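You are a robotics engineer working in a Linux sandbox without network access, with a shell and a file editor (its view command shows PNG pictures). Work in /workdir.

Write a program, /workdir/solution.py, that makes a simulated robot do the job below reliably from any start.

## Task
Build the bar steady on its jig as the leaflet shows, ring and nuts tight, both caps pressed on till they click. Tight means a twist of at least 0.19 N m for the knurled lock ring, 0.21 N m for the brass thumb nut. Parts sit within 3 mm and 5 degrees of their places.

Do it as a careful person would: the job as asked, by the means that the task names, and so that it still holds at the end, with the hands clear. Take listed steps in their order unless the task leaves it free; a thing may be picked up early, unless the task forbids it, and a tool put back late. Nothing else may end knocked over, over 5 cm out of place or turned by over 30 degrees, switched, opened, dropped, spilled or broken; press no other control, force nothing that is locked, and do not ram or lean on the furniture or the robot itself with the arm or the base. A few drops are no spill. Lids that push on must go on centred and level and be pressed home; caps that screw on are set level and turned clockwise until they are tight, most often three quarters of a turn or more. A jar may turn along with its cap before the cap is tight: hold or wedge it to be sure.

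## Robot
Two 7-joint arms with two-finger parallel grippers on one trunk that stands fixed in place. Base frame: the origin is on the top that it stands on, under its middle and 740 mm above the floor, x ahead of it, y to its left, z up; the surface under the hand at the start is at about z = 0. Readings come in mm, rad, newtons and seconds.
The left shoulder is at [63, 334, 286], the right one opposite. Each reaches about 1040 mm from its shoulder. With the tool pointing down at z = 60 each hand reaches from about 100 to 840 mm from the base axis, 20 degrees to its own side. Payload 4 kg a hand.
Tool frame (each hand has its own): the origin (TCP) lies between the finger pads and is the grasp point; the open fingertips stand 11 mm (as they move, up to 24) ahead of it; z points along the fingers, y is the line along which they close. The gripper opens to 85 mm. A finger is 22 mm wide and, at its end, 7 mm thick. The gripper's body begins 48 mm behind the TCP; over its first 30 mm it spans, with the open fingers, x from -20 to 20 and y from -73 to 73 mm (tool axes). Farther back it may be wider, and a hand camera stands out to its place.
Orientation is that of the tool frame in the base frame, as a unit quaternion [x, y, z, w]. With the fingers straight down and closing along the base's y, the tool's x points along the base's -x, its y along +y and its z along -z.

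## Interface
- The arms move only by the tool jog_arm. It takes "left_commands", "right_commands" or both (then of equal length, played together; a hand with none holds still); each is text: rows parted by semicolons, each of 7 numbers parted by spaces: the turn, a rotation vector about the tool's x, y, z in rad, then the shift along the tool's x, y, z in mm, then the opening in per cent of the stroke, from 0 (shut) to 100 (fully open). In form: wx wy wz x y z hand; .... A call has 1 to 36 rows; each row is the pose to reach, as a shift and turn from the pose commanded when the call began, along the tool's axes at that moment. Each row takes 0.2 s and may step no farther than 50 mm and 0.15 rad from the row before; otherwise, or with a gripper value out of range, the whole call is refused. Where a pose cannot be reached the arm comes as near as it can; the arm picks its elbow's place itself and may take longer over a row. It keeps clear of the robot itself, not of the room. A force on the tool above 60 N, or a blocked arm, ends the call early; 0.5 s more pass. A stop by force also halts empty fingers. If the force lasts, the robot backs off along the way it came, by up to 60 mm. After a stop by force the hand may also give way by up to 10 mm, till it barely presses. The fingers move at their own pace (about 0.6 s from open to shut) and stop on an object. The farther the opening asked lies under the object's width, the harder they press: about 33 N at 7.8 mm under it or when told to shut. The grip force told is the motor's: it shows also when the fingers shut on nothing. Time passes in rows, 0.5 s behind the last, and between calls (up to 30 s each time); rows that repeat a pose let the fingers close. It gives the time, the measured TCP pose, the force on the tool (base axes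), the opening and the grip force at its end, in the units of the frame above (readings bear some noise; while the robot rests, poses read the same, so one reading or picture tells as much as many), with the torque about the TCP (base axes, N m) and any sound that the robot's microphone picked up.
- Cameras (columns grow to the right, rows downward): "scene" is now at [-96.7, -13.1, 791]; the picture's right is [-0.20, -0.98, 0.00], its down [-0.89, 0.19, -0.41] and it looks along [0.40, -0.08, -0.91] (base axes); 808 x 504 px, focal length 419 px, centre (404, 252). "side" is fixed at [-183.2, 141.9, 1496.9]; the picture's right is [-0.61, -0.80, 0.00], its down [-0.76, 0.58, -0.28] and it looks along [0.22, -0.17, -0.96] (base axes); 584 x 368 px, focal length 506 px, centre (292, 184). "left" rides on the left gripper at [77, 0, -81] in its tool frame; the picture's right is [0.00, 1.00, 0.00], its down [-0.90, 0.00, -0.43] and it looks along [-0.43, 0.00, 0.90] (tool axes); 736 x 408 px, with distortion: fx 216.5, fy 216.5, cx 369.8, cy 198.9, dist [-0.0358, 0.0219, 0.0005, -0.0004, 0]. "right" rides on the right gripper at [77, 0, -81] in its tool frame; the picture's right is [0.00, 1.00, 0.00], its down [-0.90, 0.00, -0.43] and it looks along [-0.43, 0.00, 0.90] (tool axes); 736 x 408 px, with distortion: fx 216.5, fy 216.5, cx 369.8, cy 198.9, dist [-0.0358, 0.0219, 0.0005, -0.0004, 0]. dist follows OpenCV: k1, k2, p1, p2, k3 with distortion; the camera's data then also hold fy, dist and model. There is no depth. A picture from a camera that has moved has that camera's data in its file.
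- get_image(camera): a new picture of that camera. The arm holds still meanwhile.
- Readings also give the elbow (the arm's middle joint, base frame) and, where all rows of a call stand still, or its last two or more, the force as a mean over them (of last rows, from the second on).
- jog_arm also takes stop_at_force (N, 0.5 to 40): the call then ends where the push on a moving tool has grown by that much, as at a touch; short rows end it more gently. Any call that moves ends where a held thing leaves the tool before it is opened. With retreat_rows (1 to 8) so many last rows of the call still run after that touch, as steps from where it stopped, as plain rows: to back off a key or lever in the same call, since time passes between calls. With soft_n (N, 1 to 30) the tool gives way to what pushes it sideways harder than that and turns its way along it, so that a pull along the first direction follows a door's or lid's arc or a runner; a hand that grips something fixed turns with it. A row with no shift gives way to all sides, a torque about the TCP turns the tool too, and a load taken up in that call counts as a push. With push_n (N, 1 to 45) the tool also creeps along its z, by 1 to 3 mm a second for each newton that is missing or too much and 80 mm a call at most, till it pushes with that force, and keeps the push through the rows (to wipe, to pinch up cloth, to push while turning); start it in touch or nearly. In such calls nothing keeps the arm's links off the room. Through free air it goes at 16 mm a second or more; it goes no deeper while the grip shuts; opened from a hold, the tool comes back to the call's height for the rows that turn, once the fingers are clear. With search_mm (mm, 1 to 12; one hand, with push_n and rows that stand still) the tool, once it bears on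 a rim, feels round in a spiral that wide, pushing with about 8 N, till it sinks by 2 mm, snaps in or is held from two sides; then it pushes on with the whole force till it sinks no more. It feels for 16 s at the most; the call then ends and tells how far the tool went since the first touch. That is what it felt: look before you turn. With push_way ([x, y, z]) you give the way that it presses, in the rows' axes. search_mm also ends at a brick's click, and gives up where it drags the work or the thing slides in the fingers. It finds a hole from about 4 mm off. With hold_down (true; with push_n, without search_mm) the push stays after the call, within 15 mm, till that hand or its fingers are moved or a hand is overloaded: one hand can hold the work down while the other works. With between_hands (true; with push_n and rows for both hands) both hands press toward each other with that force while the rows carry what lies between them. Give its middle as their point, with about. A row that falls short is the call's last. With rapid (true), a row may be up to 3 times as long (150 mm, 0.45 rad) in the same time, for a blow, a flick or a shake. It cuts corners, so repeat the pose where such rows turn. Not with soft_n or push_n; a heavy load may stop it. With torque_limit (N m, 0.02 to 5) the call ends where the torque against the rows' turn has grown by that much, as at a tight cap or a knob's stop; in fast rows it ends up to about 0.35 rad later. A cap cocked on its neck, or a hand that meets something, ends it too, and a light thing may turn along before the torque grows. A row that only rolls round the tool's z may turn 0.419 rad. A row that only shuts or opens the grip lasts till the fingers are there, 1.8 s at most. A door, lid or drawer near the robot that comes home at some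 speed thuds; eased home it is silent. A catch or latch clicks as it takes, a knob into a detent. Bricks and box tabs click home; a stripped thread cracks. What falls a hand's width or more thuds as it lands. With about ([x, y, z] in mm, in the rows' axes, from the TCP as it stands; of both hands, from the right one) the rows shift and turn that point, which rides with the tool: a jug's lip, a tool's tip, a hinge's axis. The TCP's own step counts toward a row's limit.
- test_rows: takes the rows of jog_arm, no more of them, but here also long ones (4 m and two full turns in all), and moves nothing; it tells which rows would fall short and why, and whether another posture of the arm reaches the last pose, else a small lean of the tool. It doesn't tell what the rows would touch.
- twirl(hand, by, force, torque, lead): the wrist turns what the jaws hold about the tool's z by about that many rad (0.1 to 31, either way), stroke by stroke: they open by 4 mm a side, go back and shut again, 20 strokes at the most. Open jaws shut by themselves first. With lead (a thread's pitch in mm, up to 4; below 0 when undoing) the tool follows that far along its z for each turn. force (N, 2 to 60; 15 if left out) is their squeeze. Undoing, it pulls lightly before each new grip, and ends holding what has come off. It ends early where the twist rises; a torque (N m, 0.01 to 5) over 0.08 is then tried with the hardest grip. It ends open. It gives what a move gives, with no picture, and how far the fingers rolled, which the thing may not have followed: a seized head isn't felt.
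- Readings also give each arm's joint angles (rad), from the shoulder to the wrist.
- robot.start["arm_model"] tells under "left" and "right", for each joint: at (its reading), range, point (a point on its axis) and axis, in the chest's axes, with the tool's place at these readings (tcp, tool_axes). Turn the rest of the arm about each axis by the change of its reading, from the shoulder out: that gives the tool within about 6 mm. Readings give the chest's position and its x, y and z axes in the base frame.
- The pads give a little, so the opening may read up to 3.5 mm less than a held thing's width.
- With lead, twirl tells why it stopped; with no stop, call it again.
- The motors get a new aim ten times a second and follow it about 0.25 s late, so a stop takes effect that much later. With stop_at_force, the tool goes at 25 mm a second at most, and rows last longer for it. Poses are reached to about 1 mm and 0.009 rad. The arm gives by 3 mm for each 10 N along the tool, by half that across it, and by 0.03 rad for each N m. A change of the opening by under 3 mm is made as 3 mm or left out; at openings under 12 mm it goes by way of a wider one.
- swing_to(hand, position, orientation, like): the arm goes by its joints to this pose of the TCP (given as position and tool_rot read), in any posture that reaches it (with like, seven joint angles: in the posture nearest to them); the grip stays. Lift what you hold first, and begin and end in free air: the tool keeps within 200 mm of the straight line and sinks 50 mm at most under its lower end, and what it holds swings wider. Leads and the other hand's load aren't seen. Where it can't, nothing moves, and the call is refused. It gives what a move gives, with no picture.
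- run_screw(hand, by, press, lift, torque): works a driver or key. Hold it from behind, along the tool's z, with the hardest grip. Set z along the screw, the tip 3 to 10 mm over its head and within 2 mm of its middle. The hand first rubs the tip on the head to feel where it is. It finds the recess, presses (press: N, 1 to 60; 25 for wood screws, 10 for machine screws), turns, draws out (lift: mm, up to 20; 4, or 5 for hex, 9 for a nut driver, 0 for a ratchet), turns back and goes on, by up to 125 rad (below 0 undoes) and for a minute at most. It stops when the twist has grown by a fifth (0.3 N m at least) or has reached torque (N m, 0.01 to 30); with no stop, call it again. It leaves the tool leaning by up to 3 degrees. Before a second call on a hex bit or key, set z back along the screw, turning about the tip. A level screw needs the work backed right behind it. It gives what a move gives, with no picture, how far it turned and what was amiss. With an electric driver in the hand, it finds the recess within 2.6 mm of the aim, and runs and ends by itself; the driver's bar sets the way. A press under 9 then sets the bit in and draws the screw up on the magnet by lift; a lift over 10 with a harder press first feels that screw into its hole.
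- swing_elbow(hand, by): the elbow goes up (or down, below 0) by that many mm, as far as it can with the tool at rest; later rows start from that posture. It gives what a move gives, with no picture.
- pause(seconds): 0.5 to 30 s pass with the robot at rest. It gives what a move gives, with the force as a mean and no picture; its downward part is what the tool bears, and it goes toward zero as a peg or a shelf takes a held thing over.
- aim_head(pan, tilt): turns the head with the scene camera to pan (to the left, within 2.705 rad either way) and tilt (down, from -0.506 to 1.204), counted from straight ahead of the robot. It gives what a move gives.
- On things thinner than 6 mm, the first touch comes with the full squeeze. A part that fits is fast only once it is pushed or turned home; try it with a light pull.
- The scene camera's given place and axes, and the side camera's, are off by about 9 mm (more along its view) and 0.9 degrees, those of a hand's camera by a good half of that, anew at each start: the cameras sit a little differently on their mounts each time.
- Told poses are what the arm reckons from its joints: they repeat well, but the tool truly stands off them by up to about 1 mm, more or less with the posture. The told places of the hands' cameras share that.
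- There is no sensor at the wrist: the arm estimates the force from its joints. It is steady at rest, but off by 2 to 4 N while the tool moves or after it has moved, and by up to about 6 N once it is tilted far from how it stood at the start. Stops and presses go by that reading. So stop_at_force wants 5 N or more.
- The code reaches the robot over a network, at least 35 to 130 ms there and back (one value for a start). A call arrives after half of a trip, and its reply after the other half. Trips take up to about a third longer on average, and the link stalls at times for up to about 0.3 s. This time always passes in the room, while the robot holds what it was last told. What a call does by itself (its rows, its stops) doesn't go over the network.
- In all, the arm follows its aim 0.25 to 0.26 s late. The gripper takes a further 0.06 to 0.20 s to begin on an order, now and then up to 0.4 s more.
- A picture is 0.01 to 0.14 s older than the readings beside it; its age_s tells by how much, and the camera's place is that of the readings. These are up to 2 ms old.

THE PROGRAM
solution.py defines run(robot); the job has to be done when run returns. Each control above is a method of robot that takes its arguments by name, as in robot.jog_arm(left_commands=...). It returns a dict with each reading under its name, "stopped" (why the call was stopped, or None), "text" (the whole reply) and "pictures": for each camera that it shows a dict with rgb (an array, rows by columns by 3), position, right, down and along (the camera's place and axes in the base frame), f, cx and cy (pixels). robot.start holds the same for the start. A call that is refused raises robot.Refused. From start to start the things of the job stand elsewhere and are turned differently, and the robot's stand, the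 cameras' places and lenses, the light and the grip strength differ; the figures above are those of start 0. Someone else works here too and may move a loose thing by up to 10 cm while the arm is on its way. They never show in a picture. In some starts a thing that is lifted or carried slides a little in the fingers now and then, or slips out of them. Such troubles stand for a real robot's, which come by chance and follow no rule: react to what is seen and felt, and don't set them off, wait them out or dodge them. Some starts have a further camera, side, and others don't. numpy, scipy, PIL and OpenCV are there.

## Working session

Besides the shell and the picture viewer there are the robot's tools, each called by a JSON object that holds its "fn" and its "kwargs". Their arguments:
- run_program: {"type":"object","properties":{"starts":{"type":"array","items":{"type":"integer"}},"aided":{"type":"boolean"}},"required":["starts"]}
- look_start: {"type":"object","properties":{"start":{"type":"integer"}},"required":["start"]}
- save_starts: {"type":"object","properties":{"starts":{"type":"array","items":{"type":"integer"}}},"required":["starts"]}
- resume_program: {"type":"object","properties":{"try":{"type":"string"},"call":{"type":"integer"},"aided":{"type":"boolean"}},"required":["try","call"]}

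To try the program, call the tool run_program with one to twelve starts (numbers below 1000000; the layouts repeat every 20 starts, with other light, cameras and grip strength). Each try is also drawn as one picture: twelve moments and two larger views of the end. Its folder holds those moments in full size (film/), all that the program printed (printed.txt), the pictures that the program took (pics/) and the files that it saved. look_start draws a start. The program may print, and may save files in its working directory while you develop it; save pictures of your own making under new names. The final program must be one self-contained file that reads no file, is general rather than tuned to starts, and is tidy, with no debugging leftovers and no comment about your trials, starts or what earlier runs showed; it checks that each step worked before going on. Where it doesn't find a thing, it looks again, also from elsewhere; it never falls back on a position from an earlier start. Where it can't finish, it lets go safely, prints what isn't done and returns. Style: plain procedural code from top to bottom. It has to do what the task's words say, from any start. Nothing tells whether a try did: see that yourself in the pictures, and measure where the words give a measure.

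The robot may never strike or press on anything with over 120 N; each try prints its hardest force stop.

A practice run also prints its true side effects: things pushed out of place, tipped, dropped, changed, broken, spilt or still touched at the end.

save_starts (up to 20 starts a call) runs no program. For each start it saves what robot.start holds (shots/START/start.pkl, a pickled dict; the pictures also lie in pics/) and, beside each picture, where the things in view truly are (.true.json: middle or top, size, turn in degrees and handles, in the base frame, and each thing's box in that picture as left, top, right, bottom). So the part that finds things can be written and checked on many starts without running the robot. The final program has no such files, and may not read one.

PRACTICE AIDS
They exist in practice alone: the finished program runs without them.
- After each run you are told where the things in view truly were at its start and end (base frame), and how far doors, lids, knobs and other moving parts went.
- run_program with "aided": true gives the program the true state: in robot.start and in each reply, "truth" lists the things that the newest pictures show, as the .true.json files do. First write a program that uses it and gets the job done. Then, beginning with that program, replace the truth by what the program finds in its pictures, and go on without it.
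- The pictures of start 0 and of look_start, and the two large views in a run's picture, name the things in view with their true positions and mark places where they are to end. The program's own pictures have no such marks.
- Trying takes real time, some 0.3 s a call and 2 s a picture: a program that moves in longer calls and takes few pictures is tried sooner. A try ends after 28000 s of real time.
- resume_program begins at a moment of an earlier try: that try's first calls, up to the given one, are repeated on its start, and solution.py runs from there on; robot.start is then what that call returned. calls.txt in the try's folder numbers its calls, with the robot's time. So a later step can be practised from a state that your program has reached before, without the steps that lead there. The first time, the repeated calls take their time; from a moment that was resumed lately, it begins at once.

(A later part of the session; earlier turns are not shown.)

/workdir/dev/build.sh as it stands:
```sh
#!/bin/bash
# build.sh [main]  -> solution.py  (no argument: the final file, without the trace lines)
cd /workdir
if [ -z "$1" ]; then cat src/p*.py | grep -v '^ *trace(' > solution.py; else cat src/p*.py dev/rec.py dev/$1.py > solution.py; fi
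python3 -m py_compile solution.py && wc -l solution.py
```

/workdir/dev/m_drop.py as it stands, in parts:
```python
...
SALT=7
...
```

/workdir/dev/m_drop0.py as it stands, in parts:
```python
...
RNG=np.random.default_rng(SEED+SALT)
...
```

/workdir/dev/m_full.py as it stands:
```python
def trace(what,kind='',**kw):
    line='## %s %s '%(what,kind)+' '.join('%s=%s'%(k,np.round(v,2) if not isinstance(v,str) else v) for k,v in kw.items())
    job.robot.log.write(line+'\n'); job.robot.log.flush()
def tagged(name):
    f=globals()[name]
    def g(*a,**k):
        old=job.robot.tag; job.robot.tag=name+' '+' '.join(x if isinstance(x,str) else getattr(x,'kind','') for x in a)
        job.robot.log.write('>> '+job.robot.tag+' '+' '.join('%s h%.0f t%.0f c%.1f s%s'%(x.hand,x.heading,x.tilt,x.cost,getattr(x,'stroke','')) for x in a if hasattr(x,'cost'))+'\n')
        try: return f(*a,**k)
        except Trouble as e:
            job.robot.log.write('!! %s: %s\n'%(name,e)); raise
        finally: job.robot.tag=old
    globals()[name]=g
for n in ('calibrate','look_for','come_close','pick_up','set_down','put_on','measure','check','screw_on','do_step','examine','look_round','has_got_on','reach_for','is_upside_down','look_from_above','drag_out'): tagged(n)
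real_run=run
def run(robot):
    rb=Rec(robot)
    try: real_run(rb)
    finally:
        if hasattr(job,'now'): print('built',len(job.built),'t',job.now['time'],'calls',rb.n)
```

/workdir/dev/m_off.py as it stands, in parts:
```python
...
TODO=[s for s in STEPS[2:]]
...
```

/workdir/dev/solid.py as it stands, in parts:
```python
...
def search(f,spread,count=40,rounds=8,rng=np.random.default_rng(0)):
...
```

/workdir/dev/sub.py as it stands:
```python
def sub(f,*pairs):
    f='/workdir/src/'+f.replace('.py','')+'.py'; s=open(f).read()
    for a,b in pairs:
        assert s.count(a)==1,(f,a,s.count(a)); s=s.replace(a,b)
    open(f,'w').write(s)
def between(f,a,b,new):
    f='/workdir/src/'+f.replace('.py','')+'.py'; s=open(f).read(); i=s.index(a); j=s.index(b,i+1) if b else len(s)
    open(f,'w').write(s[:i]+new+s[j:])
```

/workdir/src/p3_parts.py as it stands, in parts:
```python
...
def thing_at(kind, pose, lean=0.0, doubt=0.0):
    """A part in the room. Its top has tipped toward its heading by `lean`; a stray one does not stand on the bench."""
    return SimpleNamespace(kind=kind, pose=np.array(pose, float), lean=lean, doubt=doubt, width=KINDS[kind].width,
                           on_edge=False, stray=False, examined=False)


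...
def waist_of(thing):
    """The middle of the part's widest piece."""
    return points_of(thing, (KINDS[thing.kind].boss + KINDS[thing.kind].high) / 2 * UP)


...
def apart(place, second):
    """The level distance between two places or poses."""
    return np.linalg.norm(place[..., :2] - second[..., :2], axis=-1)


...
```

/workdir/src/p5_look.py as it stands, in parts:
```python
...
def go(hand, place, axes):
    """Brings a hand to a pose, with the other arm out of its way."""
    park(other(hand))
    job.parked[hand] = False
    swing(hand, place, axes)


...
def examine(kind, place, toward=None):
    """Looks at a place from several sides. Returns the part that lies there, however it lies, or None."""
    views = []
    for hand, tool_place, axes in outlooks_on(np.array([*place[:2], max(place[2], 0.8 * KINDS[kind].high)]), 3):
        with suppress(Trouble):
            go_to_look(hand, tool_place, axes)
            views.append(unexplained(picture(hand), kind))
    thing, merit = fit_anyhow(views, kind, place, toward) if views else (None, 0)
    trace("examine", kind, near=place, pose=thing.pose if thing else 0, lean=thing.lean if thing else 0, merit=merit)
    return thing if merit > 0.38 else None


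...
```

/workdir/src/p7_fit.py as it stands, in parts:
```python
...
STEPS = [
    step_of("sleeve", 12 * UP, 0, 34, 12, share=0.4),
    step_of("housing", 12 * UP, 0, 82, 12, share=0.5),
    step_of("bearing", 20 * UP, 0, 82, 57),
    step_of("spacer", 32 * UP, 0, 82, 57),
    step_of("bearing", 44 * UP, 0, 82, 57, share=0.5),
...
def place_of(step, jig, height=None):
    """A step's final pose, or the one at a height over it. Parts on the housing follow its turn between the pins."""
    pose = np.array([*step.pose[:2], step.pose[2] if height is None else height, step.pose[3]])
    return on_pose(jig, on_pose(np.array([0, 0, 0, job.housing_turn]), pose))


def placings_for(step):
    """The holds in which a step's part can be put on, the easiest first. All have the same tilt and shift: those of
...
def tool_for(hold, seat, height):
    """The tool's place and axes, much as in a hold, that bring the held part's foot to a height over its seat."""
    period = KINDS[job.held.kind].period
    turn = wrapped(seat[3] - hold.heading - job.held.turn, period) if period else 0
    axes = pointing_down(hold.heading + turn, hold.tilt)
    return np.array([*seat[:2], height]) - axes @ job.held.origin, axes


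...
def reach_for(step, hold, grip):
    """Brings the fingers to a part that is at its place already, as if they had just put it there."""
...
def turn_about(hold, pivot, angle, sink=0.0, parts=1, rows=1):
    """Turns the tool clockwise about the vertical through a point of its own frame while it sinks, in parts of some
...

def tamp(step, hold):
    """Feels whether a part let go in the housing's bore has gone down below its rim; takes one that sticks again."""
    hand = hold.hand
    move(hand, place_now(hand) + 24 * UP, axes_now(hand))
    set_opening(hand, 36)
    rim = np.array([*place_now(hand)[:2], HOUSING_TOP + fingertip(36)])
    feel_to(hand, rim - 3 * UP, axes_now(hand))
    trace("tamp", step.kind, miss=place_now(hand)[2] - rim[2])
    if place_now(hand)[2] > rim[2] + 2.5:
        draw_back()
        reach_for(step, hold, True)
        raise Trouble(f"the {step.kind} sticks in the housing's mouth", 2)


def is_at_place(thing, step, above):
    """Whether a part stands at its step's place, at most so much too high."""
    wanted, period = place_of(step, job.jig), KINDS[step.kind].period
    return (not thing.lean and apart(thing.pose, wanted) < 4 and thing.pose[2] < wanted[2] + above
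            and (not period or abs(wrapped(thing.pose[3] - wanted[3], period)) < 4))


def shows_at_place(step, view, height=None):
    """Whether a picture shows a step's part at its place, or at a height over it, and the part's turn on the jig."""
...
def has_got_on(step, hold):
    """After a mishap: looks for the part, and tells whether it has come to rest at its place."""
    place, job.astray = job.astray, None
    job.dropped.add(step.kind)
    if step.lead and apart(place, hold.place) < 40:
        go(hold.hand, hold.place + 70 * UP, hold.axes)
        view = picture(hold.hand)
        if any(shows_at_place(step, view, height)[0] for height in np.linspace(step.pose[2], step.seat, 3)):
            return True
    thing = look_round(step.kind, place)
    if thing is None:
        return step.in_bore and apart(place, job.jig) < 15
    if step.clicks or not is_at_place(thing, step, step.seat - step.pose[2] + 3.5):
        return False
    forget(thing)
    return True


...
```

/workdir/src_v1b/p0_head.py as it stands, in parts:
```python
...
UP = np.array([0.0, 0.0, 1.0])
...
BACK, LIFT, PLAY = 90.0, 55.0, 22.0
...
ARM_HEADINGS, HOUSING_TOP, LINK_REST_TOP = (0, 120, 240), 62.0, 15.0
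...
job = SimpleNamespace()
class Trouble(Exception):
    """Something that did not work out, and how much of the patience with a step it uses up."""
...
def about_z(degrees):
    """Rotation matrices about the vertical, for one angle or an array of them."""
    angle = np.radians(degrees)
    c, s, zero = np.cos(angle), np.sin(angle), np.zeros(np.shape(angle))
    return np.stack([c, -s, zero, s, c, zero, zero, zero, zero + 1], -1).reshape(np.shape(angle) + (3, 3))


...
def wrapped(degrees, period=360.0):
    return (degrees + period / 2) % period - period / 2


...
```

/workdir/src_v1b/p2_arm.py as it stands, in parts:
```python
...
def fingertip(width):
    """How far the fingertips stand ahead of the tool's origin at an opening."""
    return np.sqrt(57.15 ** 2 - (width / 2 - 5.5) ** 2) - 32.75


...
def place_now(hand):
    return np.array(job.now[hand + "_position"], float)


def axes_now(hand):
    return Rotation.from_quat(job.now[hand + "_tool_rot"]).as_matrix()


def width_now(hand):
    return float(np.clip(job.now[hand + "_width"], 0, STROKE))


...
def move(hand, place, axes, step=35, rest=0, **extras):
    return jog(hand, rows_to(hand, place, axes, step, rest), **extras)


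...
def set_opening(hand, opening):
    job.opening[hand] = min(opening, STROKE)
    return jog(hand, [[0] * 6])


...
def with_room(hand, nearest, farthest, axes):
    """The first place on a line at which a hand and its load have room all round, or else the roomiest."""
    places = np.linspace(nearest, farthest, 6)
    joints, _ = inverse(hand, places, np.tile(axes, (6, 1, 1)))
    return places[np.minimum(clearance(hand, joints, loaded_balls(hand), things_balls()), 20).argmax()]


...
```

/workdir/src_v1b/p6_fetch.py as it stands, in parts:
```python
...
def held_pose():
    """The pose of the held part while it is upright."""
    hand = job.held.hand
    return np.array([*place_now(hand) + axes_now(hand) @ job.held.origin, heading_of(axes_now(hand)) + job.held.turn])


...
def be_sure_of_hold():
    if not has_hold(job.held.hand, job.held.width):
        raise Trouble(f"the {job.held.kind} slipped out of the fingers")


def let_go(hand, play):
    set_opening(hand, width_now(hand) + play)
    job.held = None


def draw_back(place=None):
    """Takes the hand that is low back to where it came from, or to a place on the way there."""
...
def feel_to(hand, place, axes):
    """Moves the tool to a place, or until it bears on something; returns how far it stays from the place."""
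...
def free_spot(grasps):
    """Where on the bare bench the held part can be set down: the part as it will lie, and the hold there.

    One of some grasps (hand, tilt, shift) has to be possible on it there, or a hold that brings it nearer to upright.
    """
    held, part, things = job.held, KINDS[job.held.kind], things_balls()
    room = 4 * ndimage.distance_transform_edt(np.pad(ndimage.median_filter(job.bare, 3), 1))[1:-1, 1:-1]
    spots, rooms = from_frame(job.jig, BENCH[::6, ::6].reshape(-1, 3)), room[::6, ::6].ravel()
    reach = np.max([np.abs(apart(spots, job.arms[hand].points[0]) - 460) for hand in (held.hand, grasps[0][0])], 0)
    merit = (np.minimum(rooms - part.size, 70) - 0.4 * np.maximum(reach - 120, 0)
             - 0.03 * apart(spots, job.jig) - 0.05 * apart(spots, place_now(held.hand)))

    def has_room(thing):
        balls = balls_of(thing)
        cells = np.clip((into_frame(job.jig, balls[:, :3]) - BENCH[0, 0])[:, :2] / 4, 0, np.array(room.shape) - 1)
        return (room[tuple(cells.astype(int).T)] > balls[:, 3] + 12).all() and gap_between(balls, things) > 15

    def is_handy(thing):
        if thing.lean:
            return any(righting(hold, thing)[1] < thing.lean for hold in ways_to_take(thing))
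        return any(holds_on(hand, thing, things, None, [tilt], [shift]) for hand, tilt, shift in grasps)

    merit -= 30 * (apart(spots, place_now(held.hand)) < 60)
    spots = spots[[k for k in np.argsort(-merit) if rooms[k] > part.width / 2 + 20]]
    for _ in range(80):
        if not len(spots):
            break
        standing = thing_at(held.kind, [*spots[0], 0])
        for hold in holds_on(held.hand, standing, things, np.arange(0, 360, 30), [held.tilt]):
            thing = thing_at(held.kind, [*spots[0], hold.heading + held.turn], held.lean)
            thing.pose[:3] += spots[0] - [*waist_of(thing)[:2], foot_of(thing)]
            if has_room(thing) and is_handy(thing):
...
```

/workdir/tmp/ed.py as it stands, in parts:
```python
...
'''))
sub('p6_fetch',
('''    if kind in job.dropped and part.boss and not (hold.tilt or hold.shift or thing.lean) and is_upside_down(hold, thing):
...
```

```bash
cd /workdir; python3 - <<'E'
import sys; sys.path.insert(0,'dev')
from sub import *
between('p7_fit','def tamp(step, hold):','def is_at_place','''def tamp(step, hold):
    """Feels whether a part let go in the housing's bore has gone down below its rim. One that sits cocked is tapped
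    from more sides, to meet its high one, and is taken again if it still sticks."""
    hand, axes = hold.hand, axes_now(hold.hand)
    rim = np.array([*place_now(hand)[:2], HOUSING_TOP + fingertip(36)])
    for turn in (0, 90, 45, 135):
        move(hand, rim + 50 * UP, axes)
        if turn:
            axes = min((then for then in placings_for(step) if then.hand == hand),
                       key=lambda then: abs(wrapped(then.heading - hold.heading - turn, 180)) + then.cost).axes
            go(hand, rim + 50 * UP, axes)
        set_opening(hand, 36)
        feel_to(hand, rim - 3 * UP, axes)
        trace("tamp", step.kind, miss=place_now(hand)[2] - rim[2])
        if place_now(hand)[2] < rim[2] + 2.5:
            return
    draw_back()
    reach_for(step, hold, True)
    raise Trouble(f"the {step.kind} sticks in the housing's mouth", 2)


''')
sub('p7_fit',('''    if step.clicks or not is_at_place(thing, step, step.seat - step.pose[2] + 3.5):
        return False
''','''    on_sleeve = step.in_bore and step.snug and apart(waist_of(thing), job.jig) < 8
    if step.clicks or not (on_sleeve or is_at_place(thing, step, step.seat - step.pose[2] + 3.5)):
        return False
'''))
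sub('p5_look',('''    return thing if merit > 0.38 else None''','''    return thing if merit > (0.38 if kind == "lock ring" else 0.45) else None'''))
sub('p6_fetch',('''    merit -= 30 * (apart(spots, place_now(held.hand)) < 60)
''','''    merit -= 30 * (apart(spots, place_now(held.hand)) < 60) + 80 * (spots[:, 0] < job.arms[held.hand].points[0, 0])
'''),
('''    One of some grasps (hand, tilt, shift) has to be possible on it there, or a hold that brings it nearer to upright.
''','''    One of some grasps (hand, tilt, shift) has to be possible on it there, or a hold that brings it nearer to upright.
    Spots behind the shoulders come last, since the way there leads round the mast.
'''))
E
cat > dev/m_last0.py <<'E'
import os,re
SEED=int(re.search(r'start(\d+)',os.getcwd()).group(1)); RNG=np.random.default_rng(SEED+SALT)
ALL=list(STEPS)
if SEED%3: STEPS[:]=ALL[:6]; TODO=list(STEPS[2:] if SEED%3==1 else STEPS)
else: STEPS[:]=ALL[:2]+ALL[6:8]+ALL[9:11]+ALL[12:]; TODO=STEPS[2:]
def screw_on(step,hold):
    if step.kind=='nut': turn_about(hold,np.zeros(3),np.radians(hold.stroke),0.5)
_check=check
def check(step,hand):
    if step.lead: job.built.append(thing_at(step.kind,place_of(step,job.jig,step.seat)))
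    else: _check(step,hand)
_put=put_on
def put_on(step,hold):
    if any(s is step for s in TODO):
        TODO[:]=[s for s in TODO if s is not step]
        hand=hold.hand; seat=place_of(step,job.jig,step.seat)
        go(hand, with_room(hand, tool_for(hold, seat, step.entry + 25)[0], hold.place + BACK * UP, hold.axes), hold.axes)
        job.low = hand, hold.place + BACK * UP
        r=RNG.uniform(0.5,3.5); h=RNG.uniform(5,22); seat=seat+[*about_z(RNG.uniform(0,360))[:,0]*r,0]
        move(hand,*tool_for(hold,seat,step.entry+h),step=25); be_sure_of_hold()
        set_opening(hand,width_now(hand)+8)
        trace('DROP',step.kind,r=r,h=h); print('drop',step.kind,round(r,1),int(h))
        job.astray=held_pose()[:3]; let_go(hand,12)
        raise Trouble('dropped')
    return _put(step,hold)
_wr=with_retries
def with_retries(action,step=None):
    if step is None: return _wr(action)
    t0=job.now['time']
    try: _wr(action,step); print('  ok',step.kind,int(job.now['time']-t0))
    except Trouble as e:
        print('  FAILED',step.kind,e)
        if step.kind in('sleeve','housing') or 'come off' in str(e): raise
        job.astray=None; job.built.append(thing_at(step.kind,place_of(step,job.jig)))
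E
(cat dev/m_full.py; echo SALT=1; cat dev/m_last0.py) > dev/m_last.py; dev/build.sh m_last; python3 dev/lint.py | grep -v shadows; awk 'length>120' src/*.py
```

```text
2168 solution.py
unused top: {'true_thing'}
{}
```

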